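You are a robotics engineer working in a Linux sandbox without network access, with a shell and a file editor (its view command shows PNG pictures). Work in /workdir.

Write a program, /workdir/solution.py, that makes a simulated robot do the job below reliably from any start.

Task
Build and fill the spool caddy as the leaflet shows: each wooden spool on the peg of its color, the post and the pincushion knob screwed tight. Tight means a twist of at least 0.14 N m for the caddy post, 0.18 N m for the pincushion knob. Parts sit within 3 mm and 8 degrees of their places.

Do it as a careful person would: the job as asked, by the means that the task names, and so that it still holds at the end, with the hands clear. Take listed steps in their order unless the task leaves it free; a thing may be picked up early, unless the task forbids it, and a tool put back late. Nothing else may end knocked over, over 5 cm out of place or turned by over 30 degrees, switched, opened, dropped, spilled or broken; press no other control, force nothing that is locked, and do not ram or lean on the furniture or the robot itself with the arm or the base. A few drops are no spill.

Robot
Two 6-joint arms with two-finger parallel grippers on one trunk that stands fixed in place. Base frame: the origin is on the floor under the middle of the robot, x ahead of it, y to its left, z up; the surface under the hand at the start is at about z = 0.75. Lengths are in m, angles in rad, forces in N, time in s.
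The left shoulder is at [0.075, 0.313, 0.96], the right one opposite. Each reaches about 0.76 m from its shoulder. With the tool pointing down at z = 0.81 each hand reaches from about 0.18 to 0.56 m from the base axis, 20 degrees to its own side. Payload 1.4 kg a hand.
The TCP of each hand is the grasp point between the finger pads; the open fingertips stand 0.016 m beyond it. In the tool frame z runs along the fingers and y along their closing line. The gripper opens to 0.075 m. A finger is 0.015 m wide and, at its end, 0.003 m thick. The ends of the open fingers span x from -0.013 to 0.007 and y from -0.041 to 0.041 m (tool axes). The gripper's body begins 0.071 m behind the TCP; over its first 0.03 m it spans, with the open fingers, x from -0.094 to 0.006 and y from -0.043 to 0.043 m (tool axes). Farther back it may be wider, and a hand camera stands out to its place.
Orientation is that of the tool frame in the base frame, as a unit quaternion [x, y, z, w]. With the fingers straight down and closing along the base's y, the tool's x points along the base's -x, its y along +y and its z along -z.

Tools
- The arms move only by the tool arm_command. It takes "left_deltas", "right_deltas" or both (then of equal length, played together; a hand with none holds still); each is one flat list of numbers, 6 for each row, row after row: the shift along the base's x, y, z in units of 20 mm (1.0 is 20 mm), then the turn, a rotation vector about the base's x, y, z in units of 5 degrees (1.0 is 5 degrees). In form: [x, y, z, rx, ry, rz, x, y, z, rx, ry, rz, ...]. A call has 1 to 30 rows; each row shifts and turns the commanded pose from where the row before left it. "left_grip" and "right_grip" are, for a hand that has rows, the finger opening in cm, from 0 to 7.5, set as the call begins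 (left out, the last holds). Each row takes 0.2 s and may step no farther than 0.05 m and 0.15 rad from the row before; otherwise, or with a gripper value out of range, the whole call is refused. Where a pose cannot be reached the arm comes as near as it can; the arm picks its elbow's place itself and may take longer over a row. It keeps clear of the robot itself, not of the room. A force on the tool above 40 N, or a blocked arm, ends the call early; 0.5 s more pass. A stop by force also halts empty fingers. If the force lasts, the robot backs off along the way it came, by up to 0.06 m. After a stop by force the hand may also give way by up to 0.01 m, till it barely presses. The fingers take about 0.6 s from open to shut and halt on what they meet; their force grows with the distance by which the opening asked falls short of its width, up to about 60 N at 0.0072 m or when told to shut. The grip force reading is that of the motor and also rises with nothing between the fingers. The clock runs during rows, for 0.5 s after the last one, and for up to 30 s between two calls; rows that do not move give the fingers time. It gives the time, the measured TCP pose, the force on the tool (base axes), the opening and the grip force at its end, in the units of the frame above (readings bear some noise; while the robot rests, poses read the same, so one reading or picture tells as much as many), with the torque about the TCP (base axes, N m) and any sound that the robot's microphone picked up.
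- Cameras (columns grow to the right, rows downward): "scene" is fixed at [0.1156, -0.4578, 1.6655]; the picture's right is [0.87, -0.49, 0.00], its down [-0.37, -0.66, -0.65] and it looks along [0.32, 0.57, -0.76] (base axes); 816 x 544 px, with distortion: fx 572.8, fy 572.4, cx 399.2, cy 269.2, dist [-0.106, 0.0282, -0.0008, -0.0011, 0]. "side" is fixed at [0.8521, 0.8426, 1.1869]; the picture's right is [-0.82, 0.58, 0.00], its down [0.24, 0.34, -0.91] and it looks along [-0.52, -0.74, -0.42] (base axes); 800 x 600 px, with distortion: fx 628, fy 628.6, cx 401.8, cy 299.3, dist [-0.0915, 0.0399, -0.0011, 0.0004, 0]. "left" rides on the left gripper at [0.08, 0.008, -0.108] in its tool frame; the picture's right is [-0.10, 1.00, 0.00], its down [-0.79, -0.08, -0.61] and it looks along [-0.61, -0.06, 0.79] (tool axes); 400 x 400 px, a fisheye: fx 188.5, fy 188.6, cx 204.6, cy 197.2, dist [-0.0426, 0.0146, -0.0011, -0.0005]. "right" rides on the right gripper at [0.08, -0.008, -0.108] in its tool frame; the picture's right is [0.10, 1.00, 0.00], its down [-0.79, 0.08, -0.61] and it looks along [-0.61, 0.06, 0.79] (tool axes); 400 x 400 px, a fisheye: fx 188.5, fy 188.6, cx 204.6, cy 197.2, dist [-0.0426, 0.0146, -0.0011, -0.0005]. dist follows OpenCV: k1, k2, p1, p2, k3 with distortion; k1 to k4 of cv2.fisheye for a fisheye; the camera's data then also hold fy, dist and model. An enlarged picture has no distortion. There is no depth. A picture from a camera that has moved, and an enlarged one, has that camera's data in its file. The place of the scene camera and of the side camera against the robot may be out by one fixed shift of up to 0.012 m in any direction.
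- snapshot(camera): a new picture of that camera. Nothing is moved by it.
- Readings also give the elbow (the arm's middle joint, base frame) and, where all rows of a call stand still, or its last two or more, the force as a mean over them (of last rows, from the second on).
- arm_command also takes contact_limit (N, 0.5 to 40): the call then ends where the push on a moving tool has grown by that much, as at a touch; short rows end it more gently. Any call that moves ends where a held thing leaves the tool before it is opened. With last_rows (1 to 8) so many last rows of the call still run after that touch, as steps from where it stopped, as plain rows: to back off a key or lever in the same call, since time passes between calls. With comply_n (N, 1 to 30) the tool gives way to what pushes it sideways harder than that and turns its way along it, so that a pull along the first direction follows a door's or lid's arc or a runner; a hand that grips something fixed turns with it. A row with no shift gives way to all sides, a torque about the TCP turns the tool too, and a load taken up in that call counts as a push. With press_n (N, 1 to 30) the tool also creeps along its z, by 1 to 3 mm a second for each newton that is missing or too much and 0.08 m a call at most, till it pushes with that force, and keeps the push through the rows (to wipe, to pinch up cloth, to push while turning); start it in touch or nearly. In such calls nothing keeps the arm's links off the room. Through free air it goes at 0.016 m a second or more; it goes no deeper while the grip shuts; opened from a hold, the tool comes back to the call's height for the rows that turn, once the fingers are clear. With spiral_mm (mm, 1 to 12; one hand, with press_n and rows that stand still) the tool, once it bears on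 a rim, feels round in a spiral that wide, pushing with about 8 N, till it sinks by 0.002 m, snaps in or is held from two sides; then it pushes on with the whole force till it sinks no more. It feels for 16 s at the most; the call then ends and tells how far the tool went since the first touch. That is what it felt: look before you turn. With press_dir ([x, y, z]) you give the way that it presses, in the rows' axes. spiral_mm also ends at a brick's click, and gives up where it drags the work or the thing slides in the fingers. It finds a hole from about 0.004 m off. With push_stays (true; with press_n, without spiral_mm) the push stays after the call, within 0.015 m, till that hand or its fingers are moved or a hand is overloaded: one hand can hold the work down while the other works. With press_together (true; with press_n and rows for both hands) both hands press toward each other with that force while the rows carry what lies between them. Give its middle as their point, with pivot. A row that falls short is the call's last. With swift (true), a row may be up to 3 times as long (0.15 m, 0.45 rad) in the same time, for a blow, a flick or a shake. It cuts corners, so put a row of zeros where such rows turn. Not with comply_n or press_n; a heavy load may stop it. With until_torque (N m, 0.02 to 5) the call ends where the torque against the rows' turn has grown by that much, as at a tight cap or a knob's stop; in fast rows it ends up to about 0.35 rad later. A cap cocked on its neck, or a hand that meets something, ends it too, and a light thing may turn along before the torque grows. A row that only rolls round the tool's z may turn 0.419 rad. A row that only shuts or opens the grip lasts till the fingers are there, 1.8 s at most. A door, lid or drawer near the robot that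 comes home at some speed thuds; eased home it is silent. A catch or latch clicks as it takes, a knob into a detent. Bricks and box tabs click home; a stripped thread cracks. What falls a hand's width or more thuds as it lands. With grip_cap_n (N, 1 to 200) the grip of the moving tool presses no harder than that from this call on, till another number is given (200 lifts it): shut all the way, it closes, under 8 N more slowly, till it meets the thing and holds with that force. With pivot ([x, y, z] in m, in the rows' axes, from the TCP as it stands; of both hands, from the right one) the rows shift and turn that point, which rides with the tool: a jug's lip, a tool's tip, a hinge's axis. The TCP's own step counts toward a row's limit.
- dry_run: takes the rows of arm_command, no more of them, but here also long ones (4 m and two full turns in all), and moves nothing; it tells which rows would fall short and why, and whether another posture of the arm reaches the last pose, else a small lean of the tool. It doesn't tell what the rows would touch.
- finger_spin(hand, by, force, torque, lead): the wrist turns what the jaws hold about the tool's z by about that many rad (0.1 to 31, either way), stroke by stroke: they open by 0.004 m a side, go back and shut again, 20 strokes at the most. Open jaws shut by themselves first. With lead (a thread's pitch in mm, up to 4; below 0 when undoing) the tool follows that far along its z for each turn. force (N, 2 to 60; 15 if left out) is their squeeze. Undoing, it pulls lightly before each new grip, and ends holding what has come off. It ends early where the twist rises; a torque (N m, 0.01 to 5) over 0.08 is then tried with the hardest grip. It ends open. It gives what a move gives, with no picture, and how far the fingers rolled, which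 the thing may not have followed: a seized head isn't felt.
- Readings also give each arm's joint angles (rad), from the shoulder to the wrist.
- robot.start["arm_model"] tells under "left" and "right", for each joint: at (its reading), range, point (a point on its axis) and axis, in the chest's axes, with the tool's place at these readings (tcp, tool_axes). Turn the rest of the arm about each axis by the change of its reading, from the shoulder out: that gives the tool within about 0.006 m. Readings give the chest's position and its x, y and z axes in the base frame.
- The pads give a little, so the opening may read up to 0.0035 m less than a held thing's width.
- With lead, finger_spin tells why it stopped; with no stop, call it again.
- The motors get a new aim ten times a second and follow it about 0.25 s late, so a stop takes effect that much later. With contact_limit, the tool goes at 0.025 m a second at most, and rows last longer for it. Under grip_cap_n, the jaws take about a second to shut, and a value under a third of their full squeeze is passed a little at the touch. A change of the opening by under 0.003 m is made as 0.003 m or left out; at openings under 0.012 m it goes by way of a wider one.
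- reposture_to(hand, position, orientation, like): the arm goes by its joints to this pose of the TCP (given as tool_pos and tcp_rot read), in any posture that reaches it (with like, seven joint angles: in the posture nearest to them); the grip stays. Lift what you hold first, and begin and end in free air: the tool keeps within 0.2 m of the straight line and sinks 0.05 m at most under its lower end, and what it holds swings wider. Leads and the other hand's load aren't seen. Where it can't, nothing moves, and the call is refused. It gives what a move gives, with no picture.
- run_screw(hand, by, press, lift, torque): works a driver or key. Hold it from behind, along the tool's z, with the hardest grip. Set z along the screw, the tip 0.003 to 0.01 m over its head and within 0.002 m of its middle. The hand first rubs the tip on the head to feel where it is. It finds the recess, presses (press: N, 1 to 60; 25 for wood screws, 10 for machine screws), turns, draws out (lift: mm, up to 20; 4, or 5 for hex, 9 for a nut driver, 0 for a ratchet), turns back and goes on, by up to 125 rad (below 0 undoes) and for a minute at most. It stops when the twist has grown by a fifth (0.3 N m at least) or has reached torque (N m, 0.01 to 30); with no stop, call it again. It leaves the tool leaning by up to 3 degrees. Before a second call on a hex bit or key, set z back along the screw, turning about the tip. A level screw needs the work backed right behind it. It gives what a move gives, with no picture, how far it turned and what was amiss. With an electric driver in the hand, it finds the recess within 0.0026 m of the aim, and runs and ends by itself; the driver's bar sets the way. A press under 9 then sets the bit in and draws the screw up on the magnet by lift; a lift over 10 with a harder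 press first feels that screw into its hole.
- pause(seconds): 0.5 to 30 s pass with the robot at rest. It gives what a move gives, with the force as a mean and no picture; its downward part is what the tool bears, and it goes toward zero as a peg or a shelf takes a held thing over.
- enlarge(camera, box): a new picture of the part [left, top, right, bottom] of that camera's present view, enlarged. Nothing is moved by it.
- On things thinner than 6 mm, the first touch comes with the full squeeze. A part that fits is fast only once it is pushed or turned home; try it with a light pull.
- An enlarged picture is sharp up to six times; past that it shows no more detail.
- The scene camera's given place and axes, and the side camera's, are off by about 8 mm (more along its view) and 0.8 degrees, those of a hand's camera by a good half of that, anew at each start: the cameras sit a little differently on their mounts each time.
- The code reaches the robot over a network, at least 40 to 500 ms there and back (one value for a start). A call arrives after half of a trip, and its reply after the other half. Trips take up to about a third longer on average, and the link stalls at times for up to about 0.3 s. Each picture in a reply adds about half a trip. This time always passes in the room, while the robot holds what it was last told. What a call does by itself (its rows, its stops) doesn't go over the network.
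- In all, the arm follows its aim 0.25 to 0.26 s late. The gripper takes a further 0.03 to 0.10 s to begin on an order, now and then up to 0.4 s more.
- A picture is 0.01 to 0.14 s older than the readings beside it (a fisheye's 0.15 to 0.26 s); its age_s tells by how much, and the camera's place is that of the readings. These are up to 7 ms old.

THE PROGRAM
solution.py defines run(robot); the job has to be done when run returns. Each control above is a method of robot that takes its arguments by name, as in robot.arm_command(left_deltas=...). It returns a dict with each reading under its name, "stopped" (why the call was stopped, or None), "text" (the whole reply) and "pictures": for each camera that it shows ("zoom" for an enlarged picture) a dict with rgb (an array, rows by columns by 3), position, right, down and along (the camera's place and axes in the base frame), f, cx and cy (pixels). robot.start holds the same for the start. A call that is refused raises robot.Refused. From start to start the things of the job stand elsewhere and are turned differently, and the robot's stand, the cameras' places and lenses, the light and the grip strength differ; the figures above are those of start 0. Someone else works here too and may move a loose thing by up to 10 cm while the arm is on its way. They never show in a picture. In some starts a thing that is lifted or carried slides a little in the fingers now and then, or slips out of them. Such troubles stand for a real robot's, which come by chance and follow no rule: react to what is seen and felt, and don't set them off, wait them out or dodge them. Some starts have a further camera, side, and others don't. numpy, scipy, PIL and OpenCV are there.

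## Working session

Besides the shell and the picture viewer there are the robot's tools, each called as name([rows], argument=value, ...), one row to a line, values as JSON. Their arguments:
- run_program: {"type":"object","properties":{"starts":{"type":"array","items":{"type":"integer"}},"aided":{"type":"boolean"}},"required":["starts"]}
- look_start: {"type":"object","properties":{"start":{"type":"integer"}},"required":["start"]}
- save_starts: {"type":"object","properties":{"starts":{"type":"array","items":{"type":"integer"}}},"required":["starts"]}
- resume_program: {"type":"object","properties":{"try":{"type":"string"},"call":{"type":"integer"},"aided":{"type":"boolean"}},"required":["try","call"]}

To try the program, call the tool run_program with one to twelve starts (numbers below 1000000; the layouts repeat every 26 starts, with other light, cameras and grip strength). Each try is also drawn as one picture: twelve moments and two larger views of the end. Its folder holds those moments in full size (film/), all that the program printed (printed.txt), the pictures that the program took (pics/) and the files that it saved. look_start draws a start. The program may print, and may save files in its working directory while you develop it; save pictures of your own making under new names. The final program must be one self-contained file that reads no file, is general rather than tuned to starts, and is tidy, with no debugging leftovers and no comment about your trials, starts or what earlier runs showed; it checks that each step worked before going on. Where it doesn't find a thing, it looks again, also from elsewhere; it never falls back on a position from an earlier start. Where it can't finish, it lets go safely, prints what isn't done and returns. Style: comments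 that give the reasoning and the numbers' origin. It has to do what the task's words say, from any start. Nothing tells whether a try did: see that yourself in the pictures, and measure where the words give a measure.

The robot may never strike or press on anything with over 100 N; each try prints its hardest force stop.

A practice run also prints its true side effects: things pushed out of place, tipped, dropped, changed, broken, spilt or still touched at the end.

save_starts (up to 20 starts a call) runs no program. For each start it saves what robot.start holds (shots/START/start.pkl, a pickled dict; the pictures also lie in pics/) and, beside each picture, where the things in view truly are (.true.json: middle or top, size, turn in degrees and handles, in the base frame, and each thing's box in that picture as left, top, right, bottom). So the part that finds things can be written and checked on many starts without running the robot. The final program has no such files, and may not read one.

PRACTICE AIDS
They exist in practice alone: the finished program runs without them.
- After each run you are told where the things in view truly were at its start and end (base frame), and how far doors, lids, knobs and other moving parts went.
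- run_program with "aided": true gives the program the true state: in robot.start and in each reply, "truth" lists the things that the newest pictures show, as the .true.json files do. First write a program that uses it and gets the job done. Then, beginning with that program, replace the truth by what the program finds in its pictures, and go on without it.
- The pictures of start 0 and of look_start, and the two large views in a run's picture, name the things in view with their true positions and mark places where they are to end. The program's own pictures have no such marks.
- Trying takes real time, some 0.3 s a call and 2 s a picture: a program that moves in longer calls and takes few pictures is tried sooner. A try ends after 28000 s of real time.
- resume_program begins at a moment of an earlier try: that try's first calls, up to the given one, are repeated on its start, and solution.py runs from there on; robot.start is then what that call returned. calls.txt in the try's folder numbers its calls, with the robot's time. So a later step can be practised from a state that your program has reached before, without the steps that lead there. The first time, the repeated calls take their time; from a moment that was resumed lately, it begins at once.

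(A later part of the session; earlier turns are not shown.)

```bash
cd /workdir && cat src/55_world.py src/65_lookout.py
```

```text
# ---------------------------------------------------------------------------------------------
# What is known about the table and the things on it.
# ---------------------------------------------------------------------------------------------

@dataclass(eq=False)
class Seat:
    """Where a part belongs on its host: the pose there, and how far up the peg reaches from that."""
    host: 'Thing'
    T: np.ndarray
    peg: float

    @property
    def pose(self):
        return self.host.T @ self.T


@dataclass(eq=False)
class Thing:
    kind: Kind
    seats: list = ()            # the seats that it may take
    T: np.ndarray = None        # None while it is not known where it is
    seat: Seat = None           # the seat that it has taken
    press: float = 0.0          # for a part with a thread: the push (N) under which it is tightened
    tight: bool = False

    @property
    def middle(self):
        return self.kind.shape.middle(self.T)

    @property
    def done(self):
        return self.seat is not None and (self.tight or not self.press)


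def distances(points, solid):
    """Signed distances to a cylinder (pose, (radius, half height)) or a box (pose, three half sides)."""
    T, half = solid
    local = np.abs((points - T[:3, 3]) @ T[:3, :3])
    if len(half) == 2:
        local = np.stack([np.hypot(local[..., 0], local[..., 1]), local[..., 2]], -1)
    return length(np.maximum(local - half, 0)) + np.minimum((local - half).max(-1), 0)


def gaps(poses, balls, solids, within):
    """For each pose of a body made of balls, its gap to each solid; within for those that are farther."""
    clusters = balls.reshape(-1, 8, 4)
    middles = clusters[..., :3].mean(1)
    reach = (length(clusters[..., :3] - middles[:, None]) + clusters[..., 3]).max(1)
    middles = carry(poses, middles)
    found = np.full((len(poses), len(solids)), within)
    for k, solid in enumerate(solids):
        i, j = np.nonzero(distances(middles, solid) - reach < within)
        if len(i):
            np.minimum.at(found[:, k], i, (distances(carry(poses[i], clusters[j, :, :3]), solid) - clusters[j, :, 3]).min(1))
    return found


def solids_of(kind, T):
    return [(T @ shift(x, y, (low + high) / 2), (r, (high - low) / 2)) for x, y, r, low, high in np.array(kind.bulk) * MM]


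def balls_of(kind, T):
    """A part as rings of balls, in the frame that T is given in."""
    bulk = np.array(kind.bulk) * MM
    piece, level, around = grid(np.arange(len(bulk)), [0, 0.5, 1], np.arange(8) * np.pi / 4)
    x, y, r, low, high = bulk[piece].T
    return np.c_[carry(T, np.c_[x + 0.9 * r * np.cos(around), y + 0.9 * r * np.sin(around), low + level * (high - low)]), 0.1 * r]


class World:
    def __init__(self):
        self.base = base = Thing(BASE_KIND)
        # The base slips on the table at about 0.2 N m, and 0.055 N m later for each newton on it. Turned
        # until it slips under these pushes, either thread gets about 0.35 N m, twice what is asked.
        self.post = Thing(POST_KIND, [Seat(base, shift(z=0.02), 0.0138)], press=3.0)
        self.tier = tier = Thing(TIER_KIND, [Seat(base, shift(z=0.0997), 0.0299)])
        self.knob = Thing(KNOB_KIND, [Seat(tier, shift(z=0.0177), 0.0122)], press=2.0)
        spools = [Thing(SPOOL_KINDS[colour], [Seat(base, shift(*PEGS[colour] * MM, 0.0201), 0.0293)])
                  for colour in ('green', 'yellow', 'orange', 'red', 'white', 'purple', 'blue')]
        pins = [Seat(tier, shift(*pin * MM, 0.0068), 0.014) for pin in PINS]
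        # In the order of the leaflet's steps.
        self.parts = [self.post, *spools, tier, self.knob, *[Thing(BOBBIN_KIND, pins[:3]) for _ in range(3)], Thing(THIMBLE_KIND, pins[3:])]
        self.boards, self.leaflet = [], None

    def things(self, *without):
        return [thing for thing in (self.base, *self.parts) if thing.T is not None and thing not in without]

    def shapes(self, *without):
        return [(thing.kind.shape, thing.T) for thing in self.things(*without)]

    def missing(self, kind):
        """A part of this kind whose place is not known, or None."""
        return next((part for part in self.parts if part.kind is kind and part.T is None), None)

    def loose(self, near, radius):
        """The parts not yet seated that are within radius of near, nearest first."""
        parts = sorted((part for part in self.parts if part.T is not None and not part.seat), key=lambda part: length(part.middle - near))
        return [part for part in parts if length(part.middle - near) < radius]

    def caddy(self):
        """The shape of the caddy as far as it is built."""
        parts = self.riding(self.base)
        return Shape(*[body for part in parts for body in part.kind.shape.moved(*(inverse(self.base.T) @ part.T)[:3, 3] / MM)])

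    def free_seats(self, part):
        return [seat for seat in part.seats if not any(other.seat is seat for other in self.parts)]

    def ready_for(self, part):
        """Whether what the part rests on is in place."""
        below = self.post if part is self.tier else part.seats[0].host
        return below is self.base or below.done

    def riding(self, host):
        """The host and all that is seated on it."""
        return [host] + [rider for part in self.parts if part.seat and part.seat.host is host for rider in self.riding(part)]

    def follow(self, host, T):
        """Takes in that the base or the tier is now at T; the tier turns on its own, but shifts with the base."""
        move, spin = pose(position=(T - host.T)[:3, 3] * [1, 1, 0]), about(host.T[:3, 3], turn(2, yaw_of(T) - yaw_of(host.T)))
        for thing in self.riding(self.base):
            thing.T = move @ (spin if thing in self.riding(host) else np.eye(4)) @ thing.T

    def ground(self, points):
        """Height of the table, board or base under these points."""
        heights = np.full(points.shape[:-1], TABLE)
        for board, half in self.boards:
            heights[np.abs((points - board[:3, 3]) @ board[:3, :2]).max(-1) < half] = TABLE + BOARD_HEIGHT
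        heights[length((points - self.base.T[:3, 3])[..., :2]) < 0.084] = TABLE + 0.02
        return heights

    def solids(self, *without):
        """All that a hand has to miss. Tops count 1 mm low, since a fingertip may graze them."""
        solids = [(shift(z=TABLE - 0.501), (2.0, 2.0, 0.5)),
                  (shift(z=TABLE), (0.15, 0.5, 0.24)),      # the beam that the arms stand on
                  (shift(y=1.2), (2.0, 0.5, 2.0)), (shift(y=-1.2), (2.0, 0.5, 2.0))]        # furniture beside the table
        for board, half in self.boards:
            solids.append((board, (half, half, BOARD_HEIGHT - MM)))
            # The pins are too small to be told from afar, so all four sides are taken to have them.
            solids += [(board @ turn(2, side * np.pi / 2) @ pin, (0.003, 0.006)) for side in range(4) for pin in BOARD_PINS if half > 0.1]
        if self.leaflet is not None:
            solids.append((self.leaflet @ SHEET @ shift(z=-0.1), SHEET_HALF + [0.002, 0.002, 0.101]))
        return solids + [solid for thing in self.things(*without) for solid in solids_of(thing.kind, thing.T)]

    def settled(self, kind, T, eye):
        """A part's measured pose, put right by what is known: it stands straight and on the ground."""
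        shape, axis = kind.shape, T[:3, 2] * (-1 if kind.either_end and T[2, 2] < 0 else 1)
        tilt, middle = np.arccos(np.clip(axis[2], -1, 1)), shape.middle(T)
        T = shape.placed(middle, yaw_of(T)) if tilt < 7 * DEG else shape.placed(middle, heading_of(axis), tilt)
        rims = carry(T, shape.rims)
        for ground in self.ground(rims), self.ground(middle):
            # One picture tells the distance only to 3 or 4 %, so that is what gives way.
            above = (rims[:, 2] - ground).min()
            if abs(above) < 0.04 * (eye - middle)[2]:
                return pose(position=lowered(pose(position=middle), eye, above)[:3, 3] - middle) @ T
        return T


# ---------------------------------------------------------------------------------------------
# Keeping the world up to date: the first survey, searching, and checking on what is known.
# ---------------------------------------------------------------------------------------------

# The table within the arms' reach is searched in patches, each enlarged on its own.
PATCHES, PATCH_HALF = np.stack(grid([0.33, 0.63], [0.0, -0.3, 0.3, -0.58, 0.58], [TABLE]), -1), 0.18


class Lookout:
    def __init__(self, rig, world, planner):
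        self.rig, self.world, self.planner = rig, world, planner
        self.mirages = []       # (kind, place) of sightings at which the fingers found nothing

    def go(self, arm, q, load=None, grip=None, floor=None):
        """Brings the arm exactly to the joints q by a clear way."""
        arm.grip = arm.grip if grip is None else grip
        self.rig.arrive(arm, q, self.planner.route(arm, arm.true(q + LEAD_IN), load, floor), grip=grip)

    def park(self, *arms, floor=None):
        for arm in arms:
            if np.abs(arm.goal - arm.home).max() > 0.02:
                self.rig.move(arm, self.planner.route(arm, arm.true(arm.home), floor=floor))

    def screened(self, view, point):
        """The view with the leaflet masked, if that stands between the camera and this point."""
        leaflet = self.world.leaflet
        if leaflet is not None and carry(inverse(leaflet @ SHEET), np.array([view.eye, point]))[:, 2].prod() < 0:
            view.cover(carry(leaflet, LEAFLET.outlines[0]))
        return view

    def look(self, name, points):
        return self.screened(self.rig.look(name, points), points.mean(0))

    def in_sight(self, name, points, others=()):
        """The share of these points that a camera would show, told without taking a picture."""
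        view = self.screened(self.rig.masked(name, self.rig.lenses[name], points.mean(0)), points.mean(0))
        return (view.shows(view.project(points)) & ~in_front(view.eye, points, others)).mean()

    # The first survey.

    def survey(self):
        rig, world = self.rig, self.world
        self.park(*rig.arms)
        self.spot_base()
        self.overview()
        rough = world.base.T
        sightings = [self.watch_base(arm) for arm in rig.arms]
        for name in rig.fixed:
            view, fit = self.sight_base(name)
            if fit and length(view.project(carry(fit.T, BASE.rims)) - view.project(carry(rough, BASE.rims))).mean() > 2 * MM * view.scale(rough[:3, 3]):
                raise Trouble('the base was moved while the arms took their bearings from it')
        world.base.T = on_table(calibrate(rig.arms, sightings, rough))
        self.overview()
        self.search()

    def sight_base(self, name):
        base = self.world.base.T[:3, 3]
        view = self.look(name, ball(base, 0.125))
        return view, find_base(view, base, 0.07)

    def spot_base(self):
        """Finds the base roughly, anywhere on the table."""
        middle = np.array([0.5, 0.0, TABLE])
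        for name in self.rig.cameras:
            self.world.base.T = ring_of_colours(self.rig.look(name, ball(middle, 0.42)), middle, 0.42, TABLE + 0.02)
            if self.world.base.T is not None:
                view, fit = self.sight_base(name)
                if fit:
                    self.world.base.T = on_table(lowered(fit.T, view.eye, fit.T[2, 3] - TABLE))
                    return
        raise Trouble('the caddy base is not to be seen')

    def overview(self):
        """Sets the cameras right by the base, and finds the leaflet and the boards."""
        world, base, views = self.world, self.world.base.T, []
        for name in self.rig.cameras:
            _, fit = self.sight_base(name)
            if fit:
                views.append(self.rig.look(name, ball(base[:3, 3] + 0.05 * UP, 0.42)))
                views[-1].T = base @ inverse(fit.T) @ views[-1].T
                if name in self.rig.fixed:
                    self.rig.fixed[name] = views[-1].T
        world.leaflet = find_leaflet(views, base) if views else None
        if world.leaflet is None:
            raise Trouble('the leaflet, which the arms have to miss, is not to be made out')
        for view in views:
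            view.cover(carry(world.leaflet, LEAFLET.outlines[0]))
        world.boards = find_boards(views, base)

    def watch_base(self, arm):
        """Sightings of the base from nine stands; on the way the camera is shown the fingers."""
        sightings, fingers = [], []
        for i, q in enumerate(self.planner.stands(arm, 9)):
            self.go(arm, q, grip={1: 0.06, 3: 0.02, 5: 0.04}.get(i, WIDEST), floor=TABLE + 0.115)
            if arm.grip < WIDEST:
                points = np.vstack([*both_fingers(FINGER + 0.004 * UP, arm.opening + 0.024), ball(0.017 * UP, 0.022)])
                view = View(self.rig.enlarge(arm.name, arm.camera_read, points), arm.camera_read)
                fingers.append((view, Outline(*both_fingers(FINGER, arm.opening))))
            view, fit = self.sight_base(arm.name)
            if fit:
                # Beyond the picture's own doubt the joints scatter by about half a millimetre.
                spread = np.linalg.inv(fit.information) + np.linalg.inv(doubt(0.5 * MM, 0.002))
                sightings.append((arm.q, arm.way, inverse(view.T) @ fit.T, np.linalg.cholesky(np.linalg.inv(spread)).T))
        self.park(arm, floor=TABLE + 0.115)
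        if len(sightings) < 5:
            raise Trouble(f'the {arm.name} camera does not see the base')
        place_camera(arm, fingers)
        return sightings

    # Loose parts.

    def search(self, names=None, thorough=False):
        """Looks for all parts whose place is not known; a thorough search takes in the tops of base and tier."""
        world, doubtful = self.world, []
        patches = [(None, centre, PATCH_HALF) for centre in PATCHES]
        patches += [(host, host.T[:3, 3] + top * UP, host.kind.shape.radius)
                    for host, top in ((world.base, 0.02), (world.tier, 0.007)) if thorough and host.T is not None]
        for name in names or self.rig.cameras:
            kinds = dict.fromkeys(part.kind for part in world.parts if part.T is None)
            found = [sighting for patch in patches if kinds for sighting in self.scan(name, kinds, *patch)]
            tried = list(self.mirages)
            for _, kind, place, host in sorted(found, key=lambda sighting: -sighting[0]):
                eye = self.rig.camera(name)[:3, 3]
                known = in_front(eye, lowered(pose(position=place), eye, 0.017)[None, :3, 3], world.shapes(host))[0]
                if world.missing(kind) and not known and not any(other is kind and length(spot - place) < 0.015 for other, spot in tried):
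                    tried.append((kind, place))
                    view = self.look(name, ball(place, 1.4 * kind.shape.span + 0.02))
                    fit = recognise(view, kind, place, 0.012 + 0.4 * kind.shape.span, world.shapes())
                    if fit and fit.support > kind.support + SURE:
                        world.missing(kind).T = world.settled(kind, fit.T, view.eye)
                    elif fit:
                        doubtful.append((fit.support, kind, world.settled(kind, fit.T, view.eye)))
        # Weak fits count only where no camera has found anything better.
        for _, kind, T in sorted(doubtful, key=lambda sighting: -sighting[0]):
            if world.missing(kind) and not world.loose(kind.shape.middle(T), 0.015):
                world.missing(kind).T = T

    def scan(self, name, kinds, host, centre, half):
        """Sightings within reach on one patch of the table, or of a host's top: (clearness, kind, place, host)."""
        points = centre + half * np.stack(grid([-1, 0, 1], [-1, 0, 1], [0]), -1)
        if self.in_sight(name, points) < 0.2:
            return []
        view = self.look(name, points)
        # The leaflet's pictures would pass for parts; but real ones may lean on its lowest 5 cm.
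        view.cover(carry(self.world.leaflet @ SHEET @ shift(x=0.025), SHEET_CORNERS * [5 / 6, 1, 1]))
        for thing in self.world.things(host):
            if thing.middle[2] > centre[2]:
                view.cover(carry(thing.T, thing.kind.shape.rims))
        return [(clearness, kind, place, host) for kind in kinds for clearness, place in sightings(view, kind, centre, half)
                if abs(place[1]) < 0.7 and any(length((place - arm.mount)[:2]) < 0.8 for arm in self.rig.arms)]

    def hunt(self, part):
        """Searches till the part is found: from home, then from stands all round the base."""
        self.park(*self.rig.arms)
        for thorough in False, True:
            if part.T is None:
                self.search(thorough=thorough)
        for arm in self.rig.arms:
            for q in self.planner.stands(arm, 4) if part.T is None else ():
                if part.T is None:
                    self.go(arm, q, floor=TABLE + 0.115)
                    self.search([arm.name], thorough=True)
            self.park(arm)
        if part.T is None:
            self.mirages.clear()
            raise Trouble(f'the {part.kind.name} is not to be found')

    def confirm(self, part, names):
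        """Measures a part anew with the first of these cameras that shows it. False if it has gone."""
        kind, others, missed = part.kind, self.world.shapes(part), False
        for name in names:
            if self.in_sight(name, carry(part.T, kind.shape.rims), others) < 0.6:
                continue
            view = self.look(name, kind.shape.around(part.T, 0.025))
            fit = refit(view, kind, part.T, 0.006 if part.seat else 0.012, others)
            if not part.seat and not (fit and fit.support > kind.support + 0.15):
                fit = best_fit(fit, recognise(view, kind, part.middle, 0.025, others))
            if fit:
                # A camera that is far off does not improve on what is known, unless the part has moved.
                T = self.world.settled(kind, fit.T, view.eye)
                if not part.seat and (length(part.middle - view.eye) < 0.35 or length(kind.shape.middle(T) - part.middle) > 0.008):
                    part.T = T
                return True
            missed = True
        return not missed

    def review(self, parts, names):
        """Checks on these loose parts, which someone may have moved, and looks for any that have gone."""
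        gone = [part for part in parts if not self.confirm(part, names)]
        for part in gone:
            part.T = None
        if gone:
            self.search()

    # The caddy, and parts on their way to it.

    def locate_caddy(self, names, turned=0.0):
        """Measures the caddy anew; it may have been turned clockwise by up to so much, or moved by someone."""
        world, shape = self.world, self.world.caddy()
        for radius, yaws in (0.015, np.arange(12, -13 - turned / DEG, -4)), (0.13, np.arange(0, 360, 8)):
            for name in sorted(names, key=lambda name: radius > 0.1 and name not in self.rig.fixed):
                base = world.base.T
                if self.in_sight(name, carry(base, BASE.rims)) < 0.4:
                    continue
                view = self.look(name, np.r_[ball(base[:3, 3], 0.09 + radius), base[None, :3, 3] + shape.height * UP])
                for reach, turns in (radius, yaws), (0.012, np.arange(-6, 7, 3)):
                    base, _ = max((slide(view, shape, base @ turn(2, yaw * DEG), reach) for yaw in turns), key=lambda trial: trial[1])
                    base = lowered(base, view.eye, base[2, 3] - TABLE)
                fit = Fit([(view, shape)], base, doubt(0.005, (0.012, 0.012, 0.05)))
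                if fit.support > 0.4 and coloured(view, shape, fit.T, PEG_COLOURS[:-1]):
                    world.follow(world.base, fit.T)
                    return
        raise Trouble('the caddy is not to be made out')

    def in_hand(self, arm, part, held):
        """The pose in the tool frame of a part that should be at held."""
        view = self.look(arm.name, part.kind.shape.around(arm.tool @ held, 0.012))
        fit = arm.holding and refit_held(view, part.kind, arm.tool @ held, arm.tool)
        if not fit:
            raise Trouble(f'the {part.kind.name} is not to be seen in the hand')
        return inverse(arm.tool) @ fit.T

    def gauge(self, arm, part, seat, held=None):
        """The part's pose measured against its host, and its pose in the hand if it is held; None if it is not there.

        Part and host are seen in the same pictures, so the arm's errors drop out. The hand's camera is
        weak on distance; cameras that look from other sides make up for that.
        """
        world, host, kind = self.world, seat.host, part.kind
        shape = TIER_WITH_STUD if host is world.tier else BASE_WITH_POST if world.post.tight else BASE
        others = world.shapes(part, host, world.post if world.post.tight else None)
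        T = seat.pose if held is None else arm.tool @ held
        points = np.r_[kind.shape.around(T, 0.008), ball(seat.pose[:3, 3] + seat.peg * UP, 0.045), ball(host.T[:3, 3], 0.045)]
        view = self.look(arm.name, points)
        T = seat.pose if held is None else arm.tool @ held
        correction = register(view, shape, host.T, 0.012, others + [(kind.shape, T)])
        if correction is None:
            raise Trouble(f'the {host.kind.name} is not where it was')
        tool, around = correction @ arm.tool, others + [(shape, host.T)]
        fit = refit(view, kind, part.T, 4 * MM, around) if held is None else refit_held(view, kind, tool @ held, tool, around)
        if not fit:
            return None, None
        sights = [(view, kind.shape)]
        for name in self.rig.cameras_from(arm)[1:]:
            if self.in_sight(name, carry(fit.T, kind.shape.rims), others) > 0.3 and self.in_sight(name, carry(host.T, shape.rims)) > 0.3:
                view = self.look(name, np.r_[points, host.kind.shape.around(host.T, 0.0)])
                if register(view, shape, host.T, 0.008, others + [(kind.shape, fit.T)]) is not None:
                    sights.append((view, kind.shape))
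        T = Fit(sights, fit.T, doubt(0.003, 0.06), around, reaches=(4, 3, 2, 2)).T
        relative = inverse(host.T) @ T
        world.follow(host, inverse(correction) @ host.T)
        return host.T @ relative, inverse(tool) @ T
```

```bash
cd /workdir && cat src/60_planning.py; cat dev/x11.py
```

```text
# ---------------------------------------------------------------------------------------------
# Planning: many hand poses are tried in thought, and the least strained and cramped one is taken.
# Costs are in points: about 1 for a plain move, above 4 for an awkward one, inf for none.
# ---------------------------------------------------------------------------------------------

HOVER = 0.045       # the hand looks from this high above a grasp: the fingertips clear a spool's top
LET_GO = 0.009      # how much wider than a part the fingers open to leave it
HEADINGS = np.arange(0, 360, 10) * DEG

# How the hand may lean at a grip point, and the cost of each. For parts at the limit of its reach it
# lies flat and takes them short and high, with the very tips, so that its camera clears the table.
PLAIN, STRETCHED = np.arange(-45, 66, 5) * DEG, np.arange(50, 65, 2) * DEG
LEANS = np.r_[tool_facing(0, PLAIN), shift(-0.004, 0, 0.005) @ tool_facing(0, STRETCHED)] @ inverse(PAD)
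LEAN_COSTS = np.r_[0 * PLAIN, 1.5 + 0 * STRETCHED]


@dataclass
class Grasp:
    arm: Arm
    tool: np.ndarray
    held: np.ndarray        # the part's pose in the tool frame
    width: float
    opening: float
    cost: float


@dataclass
class Step:
    """Carry a part to goal, which is a seat's pose or a free spot; or first turn the caddy clockwise by spin."""
    part: Thing
    grasp: Grasp
    goal: np.ndarray
    cost: float
    seat: Seat = None
    spin: float = 0.0


def ways_to_take(kind, T):
    """Families of grasps with level fingers: (tools, the part's poses once gripped, widths, costs, girth)."""
    shape, middle, tilt, leaning = kind.shape, kind.shape.middle(T), tilt_of(T), heading_of(T[:3, 2])
    heights, widths = np.array(kind.grips).T * MM
    girth, grips, leans = kind.girth * MM, np.arange(len(heights)), np.arange(len(LEANS))
    if tilt < 15 * DEG:
        grip, heading, lean = grid(grips, HEADINGS, leans)
        turned = shape.placed(middle, heading)
        yield (turned @ shift(z=heights[grip]) @ LEANS[lean], T if kind is TIER_KIND else turned,
               widths[grip], 0.15 * grip + LEAN_COSTS[lean], girth)
        return
    flat = abs(tilt - np.pi / 2) < 12 * DEG
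    grip, end, back, lean = grid(grips, [0, 1][:1 + kind.either_end], [0, np.pi], leans)
    lying = shape.placed(middle, leaning + np.pi * end, np.where(end, np.pi - tilt, tilt))
    points = (lying @ shift(z=heights[grip]))[:, :3, 3]
    # A part that lies flat may be taken askew: it swings into line as the fingers close.
    for skew in np.array([0, -15, 15, -30, 30, -45, 45] if flat else [0]) * DEG:
        yield (pose(position=points) @ turn(2, leaning + back + skew) @ LEANS[lean], about(points, turn(2, skew)) @ lying,
               widths[grip], 0.15 * grip + LEAN_COSTS[lean] + 3 * abs(skew), girth / np.cos(skew) + min(shape.height, 0.03) * abs(np.tan(skew)))
    if flat and kind.either_end:
        # It may also be taken by its two ends.
        side, skew, lean = grid([-np.pi / 2, np.pi / 2], np.array([0, -15, 15]) * DEG, leans)
        yield (pose(position=middle + 0.002 * UP) @ turn(2, leaning + side + skew) @ LEANS[lean], about(middle, turn(2, skew)) @ T,
               shape.height + 0 * side, 0.5 + LEAN_COSTS[lean] + 3 * abs(skew), shape.height + 0.2 * girth)


class Planner:
    def __init__(self, world, arms):
        self.world, self.arms = world, arms
        self.dice, self.whim = np.random.default_rng(0), 0.0        # after a failure, whim brings other grasps up
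        self.slack = 0.0        # the hand's balls are generous; where nothing else works they may overlap things by this much

    def solids(self, arm, *without):
        """The world's solids and the other hand, at home; the robot keeps its hands well apart."""
        other = next(other for other in self.arms if other is not arm)
        return self.world.solids(*without) + [(other.true(other.home) @ shift(-0.02, 0, -0.11), (0.13, 0.15))]

    def strain(self, arm, tools):
        """Cost of the postures. Near a joint's end or with a twisted wrist the arm is least exact."""
        costs = np.full(len(tools), np.inf)
        near = np.nonzero(arm.margin(joints_for(tools, arm.mount)) > -0.15)[0]
        q = arm.solve(tools[near])
        margin = np.minimum(arm.margin(q), arm.margin(arm.solve(shift(z=HOVER) @ tools[near])))
        costs[near] = np.where(margin > 0.02, 1.5 * np.clip(1 - margin / 0.25, 0, 1) ** 2 + np.abs(q[:, 4:]) @ [0.4, 0.15], np.inf)
        return costs

    def cramp(self, tools, opening, solids, own=(), rises=(0, 0.012, 0.026, HOVER)):
        """Cost of coming straight down to these poses: each solid nearer than 9 mm counts; own only bar the way."""
        poses = (shift(z=np.array(rises))[:, None] @ tools).reshape(-1, 4, 4)
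        gap = gaps(poses, hand_balls(opening), [*own, *solids], 9 * MM).reshape(len(rises), len(tools), -1).min(0)
        ground = np.array([len(half) == 3 and T[2, 2] > 0.99 for T, half in solids])
        costs = (1 - gap[:, len(own):] / (9 * MM)) ** 2 @ np.where(ground, 0.3, 2.5)
        gap[:, len(own):] += self.slack
        return np.where(gap.min(1) > 0.5 * MM, costs, np.inf)

    def blindness(self, arm, tools, points, solids):
        """Cost of the camera's view of these points: how many stretches of the sight line are barred."""
        eyes = (tools @ arm.camera)[:, :3, 3]
        line = eyes[:, None] + np.linspace(0.2, 0.85, 8)[:, None] * (points - eyes)[:, None]
        return 1.5 * np.any([distances(line, solid).min(1) < 2 * MM for solid in solids], 0)

    def grasps(self, part, T):
        """For each arm and each way that the part can sit in its hand, the best grasp at T."""
        best = {}
        for arm in self.arms:
            solids, own = self.solids(arm, part), solids_of(part.kind, T)
            for tools, gripped, widths, liking, girth in ways_to_take(part.kind, T):
                helds, costs = inverse(tools) @ gripped, self.strain(arm, tools) + liking + self.whim * self.dice.random(len(tools))
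                able = np.nonzero(costs < np.inf)[0]
                if not len(able):
                    continue
                costs[able] += 0.5 * self.blindness(arm, shift(z=HOVER) @ tools[able], part.kind.shape.middle(T), solids)
                # The hand comes down within 2 mm; less room than 7 mm a side is a last resort.
                for room, dislike in ((0.014, 0.0), (0.007, 1.5)):
                    opening = min(girth + room, WIDEST)
                    for i, cost in zip(able, costs[able] + dislike + self.cramp(tools[able], opening, solids, own)):
                        key = arm, np.round(helds[i] * 300).astype(int).tobytes()
                        if cost < (best[key].cost if key in best else np.inf):
                            best[key] = Grasp(arm, tools[i], helds[i], widths[i], opening, cost)
        return list(best.values())

    def adjusted(self, part, grasp, before):
        """The grasp, planned for the part at before, moved along to where it now is; None if that will not do."""
        if part.T is None:
            return None
        arm, middle, axis = grasp.arm, part.kind.shape.middle(before), part.T[:3, 2]
        axis = -axis if part.kind.either_end and axis @ before[:3, 2] < 0 else axis
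        swing = (wrap(yaw_of(part.T) - yaw_of(before), np.pi / 2) if part.kind is TIER_KIND
                 else heading_of(axis) - heading_of(before[:3, 2]) if tilt_of(before) > 15 * DEG else 0.0)
        tools = (pose(position=part.middle) @ turn(2, swing) @ pose(position=-middle) @ grasp.tool)[None]
        cost = self.strain(arm, tools) + self.cramp(tools, grasp.opening, self.solids(arm, part), solids_of(part.kind, part.T))
        alike = length(part.middle - middle) < 0.012 and axis @ before[:3, 2] > np.cos(10 * DEG)
        return replace(grasp, tool=tools[0], cost=0.0) if alike and cost[0] < grasp.cost + 1.5 else None

    def carrying(self, part, grasps, goal, seat=None, yaws=HEADINGS):
        """The best step that sets the part down at goal, turned about the vertical by one of yaws; or None."""
        yaws = np.arange(4) * np.pi / 2 if seat and part.kind is TIER_KIND else np.array(yaws)
        goals, best = about(part.kind.shape.middle(goal), turn(2, yaws)) @ goal, None
        for arm in self.arms:
            own = [grasp for grasp in grasps if grasp.arm is arm]
            if not own:
                continue
            which, yaw = grid(np.arange(len(own)), np.arange(len(yaws)))
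            tools = goals[yaw] @ inverse(np.array([grasp.held for grasp in own]))[which]
            costs = self.strain(arm, tools) + np.array([grasp.cost for grasp in own])[which] + self.whim * self.dice.random(len(tools))
            if seat:
                # At a pitch near 40 degrees the camera has the best view of part and peg.
                costs += 1.2 * np.abs(np.arctan2(-tools[:, 2, 0], -tools[:, 2, 2]) - 40 * DEG)
            solids, order = self.solids(arm, part), np.argsort(costs)
            for batch in np.array_split(order, len(order) // 100 + 1):
                batch = batch[costs[batch] < (best.cost if best else np.inf)]
                if not len(batch):
                    break
                opening = max(own[k].width for k in which[batch]) + LET_GO
                totals = costs[batch] + self.cramp(tools[batch], opening, solids)
                if seat:
                    lift = (seat.peg + 0.004) * UP
                    totals += self.blindness(arm, pose(position=lift) @ tools[batch], goal[:3, 3] + lift, solids)
                if totals.min() < (best.cost if best else np.inf):
                    i = batch[totals.argmin()]
                    best = Step(part, own[which[i]], goals[yaw[i]], totals.min(), seat)
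        return best

    def seating(self, part, grasps, limit):
        """The step that seats the part for less than limit, if need be after a turn of the caddy; or None."""
        world = self.world
        base, seats = world.base.T, world.free_seats(part)
        turnable = world.post.tight and length(seats[0].T[:2, 3]) > 0 and grasps
        for spin in np.arange(0, 360 if turnable else 1, 45) * DEG:
            world.follow(world.base, base @ turn(2, -spin))
            steps = [self.carrying(part, grasps, seat.pose, seat) for seat in seats]
            world.follow(world.base, base)
            step = min(filter(None, steps), key=lambda step: step.cost, default=None)
            if step and step.cost < limit:
                step.spin = spin
                return step
        return None

    def spots(self, part, rotation):
        """Poses at which a part turned like this can rest on flat, free ground, nearest to the base first."""
        world, shape = self.world, part.kind.shape
        points = np.stack(grid(np.arange(0.24, 0.7, 0.045), np.arange(-0.45, 0.6, 0.045), [TABLE]), -1)
        # The table's edges are not known; close to the base and the boards it is sure to be there.
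        away = length(points - world.base.T[:3, 3])
        sure = np.any([away < 0.27] + [length(points - board[:3, 3]) < 0.16 for board, _ in world.boards], 0)
        points = points[sure][np.argsort(away[sure])]
        body = carry(pose(rotation), shape.rims - shape.height / 2 * UP)
        reach = length(body[:, :2]).max()
        around = world.ground(points[:, None] + (reach + 0.008) * turn(2, HEADINGS)[:, :3, 0])
        points[:, 2] = around[:, 0]
        room = np.min([distances(points + 0.015 * UP, solid) for solid in world.solids(part)[1:] if len(solid[1]) == 2 or solid[1][2] > 0.1], 0)
        points = points[(np.ptp(around, axis=1) == 0) & (room > reach + 0.03) & (length(points - part.middle) > 0.05)]
        return pose(rotation, points - body[:, 2].min() * UP) @ shift(z=-shape.height / 2)

    def staging(self, part, grasps, goals, onward):
        """The step to one of these resting poses that is best, counting the step that onward finds from there."""
        options = []
        for goal in goals:
            step = self.carrying(part, grasps, goal)
            following = step and onward(step.goal)
            if following:
                step.cost += following.cost + following.spin
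                options.append(step)
                if len(options) == 5:
                    break
        return min(options, key=lambda step: step.cost, default=None)

    def fetching(self, part, grasps, limit):
        """For a part that lies beyond a grasp that stands it up: the step that lays it down better."""
        lying, options = turn(1, np.pi / 2)[:3, :3], []
        for goal in self.spots(part, lying):
            middle = part.kind.shape.middle(goal)
            standing = shift(*middle[:2], self.world.ground(middle))
            for arm in self.arms:
                # Close to an arm and in line with it, the hand can lean back as well as forward.
                toward = middle - arm.mount
                if length(toward[:2]) < 0.42 and len(options) < 8:
                    for swing in np.array([0, 180, -40, 40, 140, 220]) * DEG:
                        T = part.kind.shape.placed(middle, heading_of(toward) + swing, np.pi / 2)
                        step = self.carrying(part, grasps, T, yaws=[0.0])
                        if step:
                            there = self.grasps(part, T)
                            direct = self.seating(part, there, limit)
                            following = direct or self.carrying(part, there, standing)
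                            if following:
                                step.cost += following.cost + (0 if direct else 3)
                                options.append(step)
                                break
        return min(options, key=lambda step: step.cost, default=None)

    def next_step(self, part, limit):
        """The next step toward the part's seat: straight there, or by way of a spot where it is taken anew."""
        grasps = self.grasps(part, part.T)
        for limit in (limit, 2 * limit, np.inf) if grasps else ():
            step = (self.seating(part, grasps, limit)
                    or self.staging(part, [grasp for grasp in grasps if grasp.cost < limit], self.spots(part, np.eye(3)),
                                    lambda T: self.seating(part, self.grasps(part, T), limit))
                    or tilt_of(part.T) > 15 * DEG and self.fetching(part, [grasp for grasp in grasps if grasp.cost < limit], limit))
            if step:
                return step
        return None

    def aside(self, part, grasps):
        """The step that just sets the part down on a free spot, standing if it can; or None."""
        for rotation in (np.eye(3), turn(1, np.pi / 2)[:3, :3]):
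            step = self.staging(part, grasps, self.spots(part, rotation), lambda T: Step(part, None, T, 0.0))
            if step:
                return step
        return None

    def clearing(self, part):
        """The step that takes away a loose part which keeps the hand from this one; or None."""
        others = [(other, other.T) for other in self.world.loose(part.middle, 0.22) if other is not part]
        culprit = None
        for other, _ in others:
            other.T = None
            if self.grasps(part, part.T):
                culprit = other
                break
        for other, T in others:
            other.T = T
        return culprit and self.aside(culprit, self.grasps(culprit, culprit.T))

    def stands(self, arm, count):
        """Joint settings, as unlike as can be, from which the hand's camera sees the base; the nearest first."""
        middle = self.world.base.T[:3, 3] + 0.02 * UP
        heading, pitch, distance, high, wide = self.dice.uniform(
            [-100 * DEG, -30 * DEG, 0.26, 0.1, -0.3], [100 * DEG, 45 * DEG, 0.48, 0.5, 0.3], (4000, 5)).T
        cameras = tool_facing(heading_of(middle - arm.mount) + heading, pitch) @ arm.camera
        sight = (cameras[:, :3, :3] @ unit(np.c_[wide, -high, np.ones_like(wide)])[..., None])[..., 0]
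        q = arm.solve(pose(cameras[:, :3, :3], middle - distance[:, None] * sight) @ inverse(arm.camera))
        q = q[(arm.margin(q) > 0.05) & (np.abs(q[:, 4:]) < [0.9, 1.5]).all(1)]
        # An arm that is not yet calibrated may be 3 cm off, and parts that are not yet found may stand 12 cm tall.
        tools, solids = arm.true(q), self.solids(arm, self.world.base) + [(shift(z=TABLE), (2.0, 2.0, 0.085))]
        q = q[(gaps(tools, hand_balls(WIDEST), solids, 0.06).min(1) == 0.06) & (self.blindness(arm, tools, middle, solids[:-1]) == 0)]
        if len(q) < count:
            raise Trouble(f'the {arm.name} hand has no room to look round')
        chosen = [q[np.abs(q - q.mean(0)).sum(1).argmin()]]
        while len(chosen) < count:
            chosen.append(q[length((q[:, None] - chosen) * [2, 1.5, 1.5, 1, 1, 0.5]).min(1).argmax()])
        ordered = [arm.goal]
        while chosen:
            ordered.append(chosen.pop(int(np.abs(chosen - ordered[-1]).max(1).argmin())))
        return ordered[1:]

    def turning(self, part):
        """The best grasp for turning a seated part clockwise, and how far one stroke from it can go."""
        kind, best = part.kind, (np.inf, None, 0.0)
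        for arm in self.arms:
            for (height, width), pitch in ((grip, pitch) for grip in np.array(kind.grips) * MM for pitch in np.arange(30, 56, 5) * DEG):
                tools = pose(position=part.T[:3, 3] + height * UP) @ tool_facing(HEADINGS, pitch) @ inverse(PAD)
                costs = self.strain(arm, tools)
                able, opening = costs < np.inf, kind.girth * MM + 0.018
                if able.any():
                    costs[able] += self.cramp(tools[able], opening, self.solids(arm, part), solids_of(kind, part.T))
                for count in range(3, 12):
                    strokes = np.array([np.roll(costs, k) for k in range(count + 1)])
                    # Long strokes save time; the thickest grip passes on the most torque.
                    totals = strokes.max(0) + 22 / count - 200 * width
                    i = totals.argmin()
                    if totals[i] < best[0]:
                        best = totals[i], Grasp(arm, tools[i], inverse(tools[i]) @ part.T, width, opening, totals[i]), count * 10 * DEG
        if best[1] is None:
            raise Trouble(f'no hand can turn the {kind.name}')
        return best[1:]

    def route(self, arm, T, load=None, floor=None):
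        """Goals that take the hand, and its load (part, pose in the hand), up, across and down to T."""
        balls = np.r_[hand_balls(arm.opening), hand_balls(arm.grip)[:176]]
        solids = self.solids(arm, *load[:1]) if load else self.solids(arm)
        if load:
            balls = np.r_[balls, balls_of(load[0].kind, load[1])]
        if floor:
            solids.append((shift(z=floor - 0.5), (2.0, 2.0, 0.5)))
        ends, best = np.array([arm.true(arm.goal), T]), (np.inf, None)
        for rise, pull in zip(*grid([0, 0.03, 0.06, 0.1, 0.15, 0.22], [0, 0.06, 0.15])):
            if 4 * (rise + pull) > best[0]:
                continue
            # Both ends are raised above the lower one's level, and drawn in toward the shoulder.
            lifts = np.maximum(ends[:, 2, 3].min() + rise - ends[:, 2, 3], 0)
            tops = pose(position=lifts[:, None] * UP - pull * unit((ends[:, :3, 3] - arm.mount) * [1, 1, 0])) @ ends
            up, down = arm.line(tops[0], 0.12), arm.line(T, 0.12, tops[1])
            goals = np.r_[up, arm.sweep(arm.solve(tops[1]), up[-1]), down]
            if arm.margin(goals).min() < min(arm.margin(arm.goal), 0) - 0.03:
                continue
            # The arm trails and cuts corners by up to 15 mm. Only at the very ends is it as exact as planned.
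            poses = arm.true(np.linspace(np.r_[[arm.goal], goals[:-1]], goals, 3, axis=1)[:, 1:].reshape(-1, 6))
            wanted = np.minimum(0.6 * length(between(poses[:, None], ends) * np.repeat([1, 0.1], 3)).min(1) - 2 * MM, 0.025)
            short = np.maximum(wanted[:, None] - gaps(poses, balls, solids, 0.025), 0).max(0)
            cost = ((short / 0.012) ** 2).sum() + 4 * (rise + pull)
            if cost < best[0]:
                best = cost, goals, short.max()
        if best[1] is None or best[2] > 0.025:
            raise Trouble(f'the {arm.name} hand has no clear way')
        return best[1]
@logged
def run(robot):
    rig = Rig(robot); arm = rig.arms[0]; rng = np.random.default_rng(0); out = []
    rig.regain(arm); rig.move(arm, grip=0.03); np.set_printoptions(precision=1)
    for k, (x, y, h) in enumerate([(0.45, 0.12, -0.45), (0.58, 0.12, -0.35)]):
        T = shift(x, y, 0.89) @ tool_facing(h, 40 * DEG); q0 = arm.solve(T)
        rig.move(arm, arm.sweep(arm.solve(shift(z=0.05) @ T)))
        for i in range(7):
            rig.arrive(arm, q0); e = between(T, arm.tool)[:3] * 1000
            foot = arm.tool[:3, 3] - 0.03 * UP; effect = arm.motion(arm.now, foot)[:, :3]
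            rates = effect[:, :2] - effect[:, 2:] * effect[1, :2] / effect[1, 2]
            miss = rng.uniform(-0.002, 0.002, 2); trail = []; m0 = miss.copy()
            for n in range(8):
                change = arm.trim(miss, rates)
                if length(miss) < 0.3 * MM or not change.any(): break
                got = rig.jog(arm, change); arm.learn_lag((change - got) * np.sign(change)); miss = miss + got @ rates
                out.append((change, got, arm.lag.copy())); trail.append('%s:%.1f' % (''.join(str(j + 1) for j in np.nonzero(change)[0]), length(miss) * 1000))
            got = rig.jog(arm, np.eye(6)[1] * -0.010 / effect[1, 2], 3)
            say('arr', e, 'miss', m0 * 1000, ' '.join(trail), '| down', float(got @ effect[:, 2] * 1000), 'then', (miss + got @ rates) * 1000, 'others', (got * 1000).round()[[0, 2, 3, 4, 5]])
        say('lag', arm.lag * 1000)
    pickle.dump(out, open('out.pkl', 'wb'))
```

```bash
cd /workdir && cat edit.py && cat dev/trace.py dev/opt.py dev/log.py && cat rp.py
```

```text
def sub(p, *pairs):
    p='/workdir/src/'+p if '/' not in p else p
    s=open(p).read()
    for a,b in pairs:
        assert s.count(a)==1,(p,a,s.count(a))
        s=s.replace(a,b)
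    open(p,'w').write(s)
def swap(p, start, end, new):
    """replace from start marker up to (not including) end marker"""
    p='/workdir/src/'+p if '/' not in p else p
    s=open(p).read(); assert s.count(start)==1,(start,s.count(start)); a=s.index(start); b=s.index(end,a+1) if end else len(s)
    open(p,'w').write(s[:a]+new+s[b:])
MAX_SETBACKS, RESUME, ONLY_SURVEY = 12, None, False
_U6 = np.repeat([1000, 1 / DEG], 3)
_N = {'setbacks': 0}
class Enough(BaseException): pass
def print(*a):
    say('PRINT', *a); builtins.print(*a)
    if str(a[0]).startswith('Setback'):
        _N['setbacks'] += 1
        if _N['setbacks'] >= MAX_SETBACKS: raise Enough()
def after(cls, name):
    def deco(f):
        old = getattr(cls, name) if cls else globals()[name]
        def new(*a, **k):
            t = time.process_time(); r = old(*a, **k); _N['cpu'] = time.process_time() - t; f(r, *a, **k); return r
        setattr(cls, name, new) if cls else globals().__setitem__(name, new)
    return deco
def short(part): return part.kind.name.replace(' spool', '').split()[-1]
def where(part): return 'none' if part.T is None else '%s t%.0f' % ((part.middle * 1000).round().astype(int), tilt_of(part.T) / DEG)
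def vs_truth(look, part):
    truth = look.rig.robot.truth
    if 'caddy base' not in truth or part.T is None: return ''
    word = {'upper tier': 'tier', 'caddy post': 'post'}.get(part.kind.name, part.kind.name.split()[0])
    cands = [t for t in truth.values() if word in t['name'].split()]
    if not cands: return '?'
    b = truth['caddy base']; B = shift(*b['centre'][:2], TABLE) @ turn(2, b['yaw'] * DEG)
    p = carry(shift(*(B - look.world.base.T)[:3, 3]), part.middle[None])[0]
    t = min(cands, key=lambda t: length(p - t['centre']))
    return 'err %s t%d' % (((p - t['centre']) * 1000).round().astype(int), t['tilt'])
@after(Lookout, 'overview')
def _(r, s):
    w = s.world; rel = inverse(w.base.T) @ w.leaflet
    say('overview base', w.base.T[:2, 3] * 1000, yaw_of(w.base.T) / DEG, 'true', [s.rig.robot.truth.get('caddy base', {}).get(k) for k in ('centre', 'yaw')], 'leaflet', w.leaflet[:2, 3] * 1000, yaw_of(w.leaflet) / DEG,
        'boards', [(b[:2, 3] * 1000).round().tolist() + [round(yaw_of(b) / DEG), h] for b, h in w.boards], 'true', [(t['centre'][:2], t['yaw']) for t in s.rig.robot.truth.values() if 'board' in t['name']])
@after(None, 'calibrate')
def _(r, arms, sightings, base):
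    for arm, own in zip(arms, sightings):
        e = np.array([between(arm.true(q - arm.play * way) @ arm.camera @ seen, r) * _U6 for q, way, seen, w in own])
        say('calib', arm.name, len(own), 'rms', np.sqrt((e ** 2).mean(0)), 'offset', arm.offset * 1000)
@after(Lookout, 'search')
def _(r, s, names=None, thorough=False):
    say('search', names, thorough, 'cpu', _N['cpu'], '; '.join('%s %s' % (short(p), vs_truth(s, p) or where(p)) for p in s.world.parts if not p.seat))
@after(Lookout, 'confirm')
def _(r, s, part, names):
    if not r: say('  GONE', short(part), where(part))
@after(Planner, 'next_step')
def _(r, s, part, limit):
    if not r: return say('plan', short(part), where(part), 'NONE')
    t = r.grasp.tool
    say('plan', short(part), where(part), r.grasp.arm.name, 'cost', float(r.cost), 'spin %.0f' % (r.spin / DEG) if r.spin else 'seat' if r.seat else 'stage %s t%.0f' % (r.goal[:2, 3], tilt_of(r.goal) / DEG),
        'pitch %.0f open %.0f' % (np.arctan2(-t[2, 0], -t[2, 2]) / DEG, r.grasp.opening * 1000), 'q', r.grasp.arm.solve(t), 'cpu', _N['cpu'])
@after(Planner, 'adjusted')
def _(r, s, part, grasp, before):
    say('  hover', 'gone' if part.T is None else (part.middle - part.kind.shape.middle(before)) * 1000, where(part), 'ok' if r else 'REPLAN')
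@after(Job, 'descend')
def _(r, s, arm, tool): say('  down err', between(tool, arm.tool)[:3] * 1000, 'F', arm.force)
@after(Lookout, 'in_hand')
def _(r, s, arm, part, held): say('  held', (r - held)[:3, 3] * 1000, 'swing %.1f' % (length((r - held)[:3, 2]) / DEG), 'open %.1f/%.1f' % (arm.opening * 1000, arm.grip * 1000), 'sup', _N.get('sup'))
@after(None, 'refit_held')
def _(r, *a): _N['sup'] = r and float(r.support)
@after(None, 'register')
def _(r, *a): _N['reg'] = _N.get('reg', '') + ('+' if r is not None else '-')
@after(Lookout, 'gauge')
def _(r, s, arm, part, seat, held=None):
    reg = _N.pop('reg', '')
    if r[0] is None: return say('  gauge NONE', reg)
    m = -misplacement(part, r[0], seat.pose) * _U6; R = turn(2, -heading_of(-arm.tool[:3, 0] + arm.tool[:3, 2]))[:3, :3]
    say('  gauge' if held is not None else '  inspect', R @ m[:3], 'lean', R @ m[3:], reg, 'sup', _N['sup'] if held is not None else '', 'dheld', (r[1] - held)[:3, 3] * 1000 if held is not None else '')
@after(Job, 'stroke')
def _(r, s, grasp, angle, press=0.0):
    tr = s.rig.robot.truth
    say('  stroke %.0f' % (angle / DEG), press, 'caddy %.1f' % (r / DEG), 'off', (s.world.base.T - grasp.tool @ PAD)[:2, 3] * 1000, [tr[k]['yaw'] for k in ('caddy base', 'caddy post', 'upper caddy tier', 'pincushion knob') if k in tr])
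@after(Job, 'persist')
def _(r, s, task, *a, **k):
    if r and a and isinstance(a[0], Thing): save_state(s.rig.robot, str(s.world.parts.index(a[0])), s)
    if r and task.__name__ == 'new' or task.__name__ == 'survey':
        save_state(s.rig.robot, 'survey', s)
        if ONLY_SURVEY: raise Enough()
@logged
def run(robot):
    try:
        if robot.start['clock'] > 1:
            job = load_state(robot, RESUME); Lookout.survey = lambda s: None
        else: job = Job(robot)
        _N['job'] = job
        job.run()
    except Enough: say('ENOUGH')
MAX_SETBACKS = 4
import pickle, time, traceback, io, sys, builtins
np.set_printoptions(precision=2, suppress=True, linewidth=220)
class Logged:
    """Wraps the robot: records every call for offline replay."""
    def __init__(s, robot):
        s.r = robot; s.start = robot.start; s.Refused = robot.Refused; s.f = open('log.pkl', 'wb'); s.n = 0; s.truth = {}
        s.clock = robot.start['clock']; s.put('start', {}, robot.start)
    def put(s, name, k, r):
        r = dict(r); r['pictures'] = {c: {**p, 'rgb': cv2.imencode('.png', p['rgb'])[1]} for c, p in r.get('pictures', {}).items()}
        pickle.dump((name, k, r), s.f); s.f.flush(); s.clock = r.get('clock', s.clock); s.n += 1
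        for t in r.get('truth', []): s.truth[t['name'] + (str(t['centre']) if 'bobbin' in t['name'] else '')] = t
    def __getattr__(s, name):
        def f(**k):
            try: r = getattr(s.r, name)(**k)
            except s.Refused as e:
                pickle.dump((name, k, {'refused': str(e)}), s.f); s.f.flush(); raise
            s.put(name, k, r); return r
        return f
_OUT, _REPLAY = [], []
def say(*a):
    line = ' '.join(('%.2f' % x if isinstance(x, float) else str(x)) for x in a)
    if _OUT: _OUT[0].write('[%d %.0f] ' % (_OUT[1].n, _OUT[1].clock) + line + '\n'); _OUT[0].flush()
    else: builtins.print('[%d]' % _REPLAY[0].n if _REPLAY else '', line)
def logged(main):
    def run(robot):
        if type(robot).__name__ == 'Replay': _REPLAY[:] = [robot]; return main(robot)
        r = Logged(robot); _OUT[:] = [open('say.txt', 'w'), r]; t = time.time()
        try: main(r)
        except Exception: say(traceback.format_exc()); print(traceback.format_exc()[-700:])
        say('real time', time.time() - t)
    return run
def draw(view, items, k=2):
    im = cv2.resize(view.rgb[..., ::-1], None, fx=k, fy=k, interpolation=cv2.INTER_CUBIC)
    for shape, T in items:
        for u in visible_edges(view, shape, T, [i for i in items if i[1] is not T and hasattr(i[0], 'cast')], 5)[1]:
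            cv2.circle(im, tuple(np.round(((u + 0.5) * k - 0.5) * 16).astype(int).tolist()), 14, (255, 255, 0), -1, cv2.LINE_AA, 4)
    return im


_KINDS = {k.name: k for k in [BASE_KIND, POST_KIND, TIER_KIND, KNOB_KIND, BOBBIN_KIND, THIMBLE_KIND, *SPOOL_KINDS.values()]}
class _P(pickle.Pickler):
    def persistent_id(s, o):
        if o is s.robot: return 'robot'
        if isinstance(o, Kind): return 'k:' + o.name
        if isinstance(o, np.ndarray) and o.dtype == np.uint8 and o.ndim == 3: return 'z:%d,%d,%d' % o.shape
        if isinstance(o, (type, Shape, type(say))):
            for k, v in globals().items():
                if v is o and k[0] != '_': return 'g:' + k
class _U(pickle.Unpickler):
    def persistent_load(s, k):
        return s.robot if k == 'robot' else _KINDS[k[2:]] if k[0] == 'k' else np.zeros(eval(k[2:]), np.uint8) if k[0] == 'z' else globals()[k[2:]]
def save_state(robot, name, state):
    if not _OUT: return
    with open('state_%s.pkl' % name, 'wb') as f:
        p = _P(f); p.robot = robot; p.dump(state)
    say('STATE', name, 'after call', robot.n - 1)
def load_state(robot, path):
    u = _U(open(path, 'rb')); u.robot = robot; return u.load()
# offline replay of a run with its own solution.py (or the present one): from rp import *; S,R=start('018_start4')
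import sys,glob,types,builtins,numpy as np,cv2
from replay import *
from mont import mont
def start(run,own=True,until=None):
    path=glob.glob('runs/'+run+'*')[0]
    S=types.ModuleType('S'); sys.modules['S']=S
    exec(compile(open(path+'/solution.py' if own else 'solution.py').read(),'solution.py','exec'),S.__dict__)
    return S,Replay(path,until)
def go(S,R,quiet=True):
    if quiet: S.say=lambda *a:None
    try: S.run(R)
    except Ended as e: print(e)
    return S._N.get('job')
```

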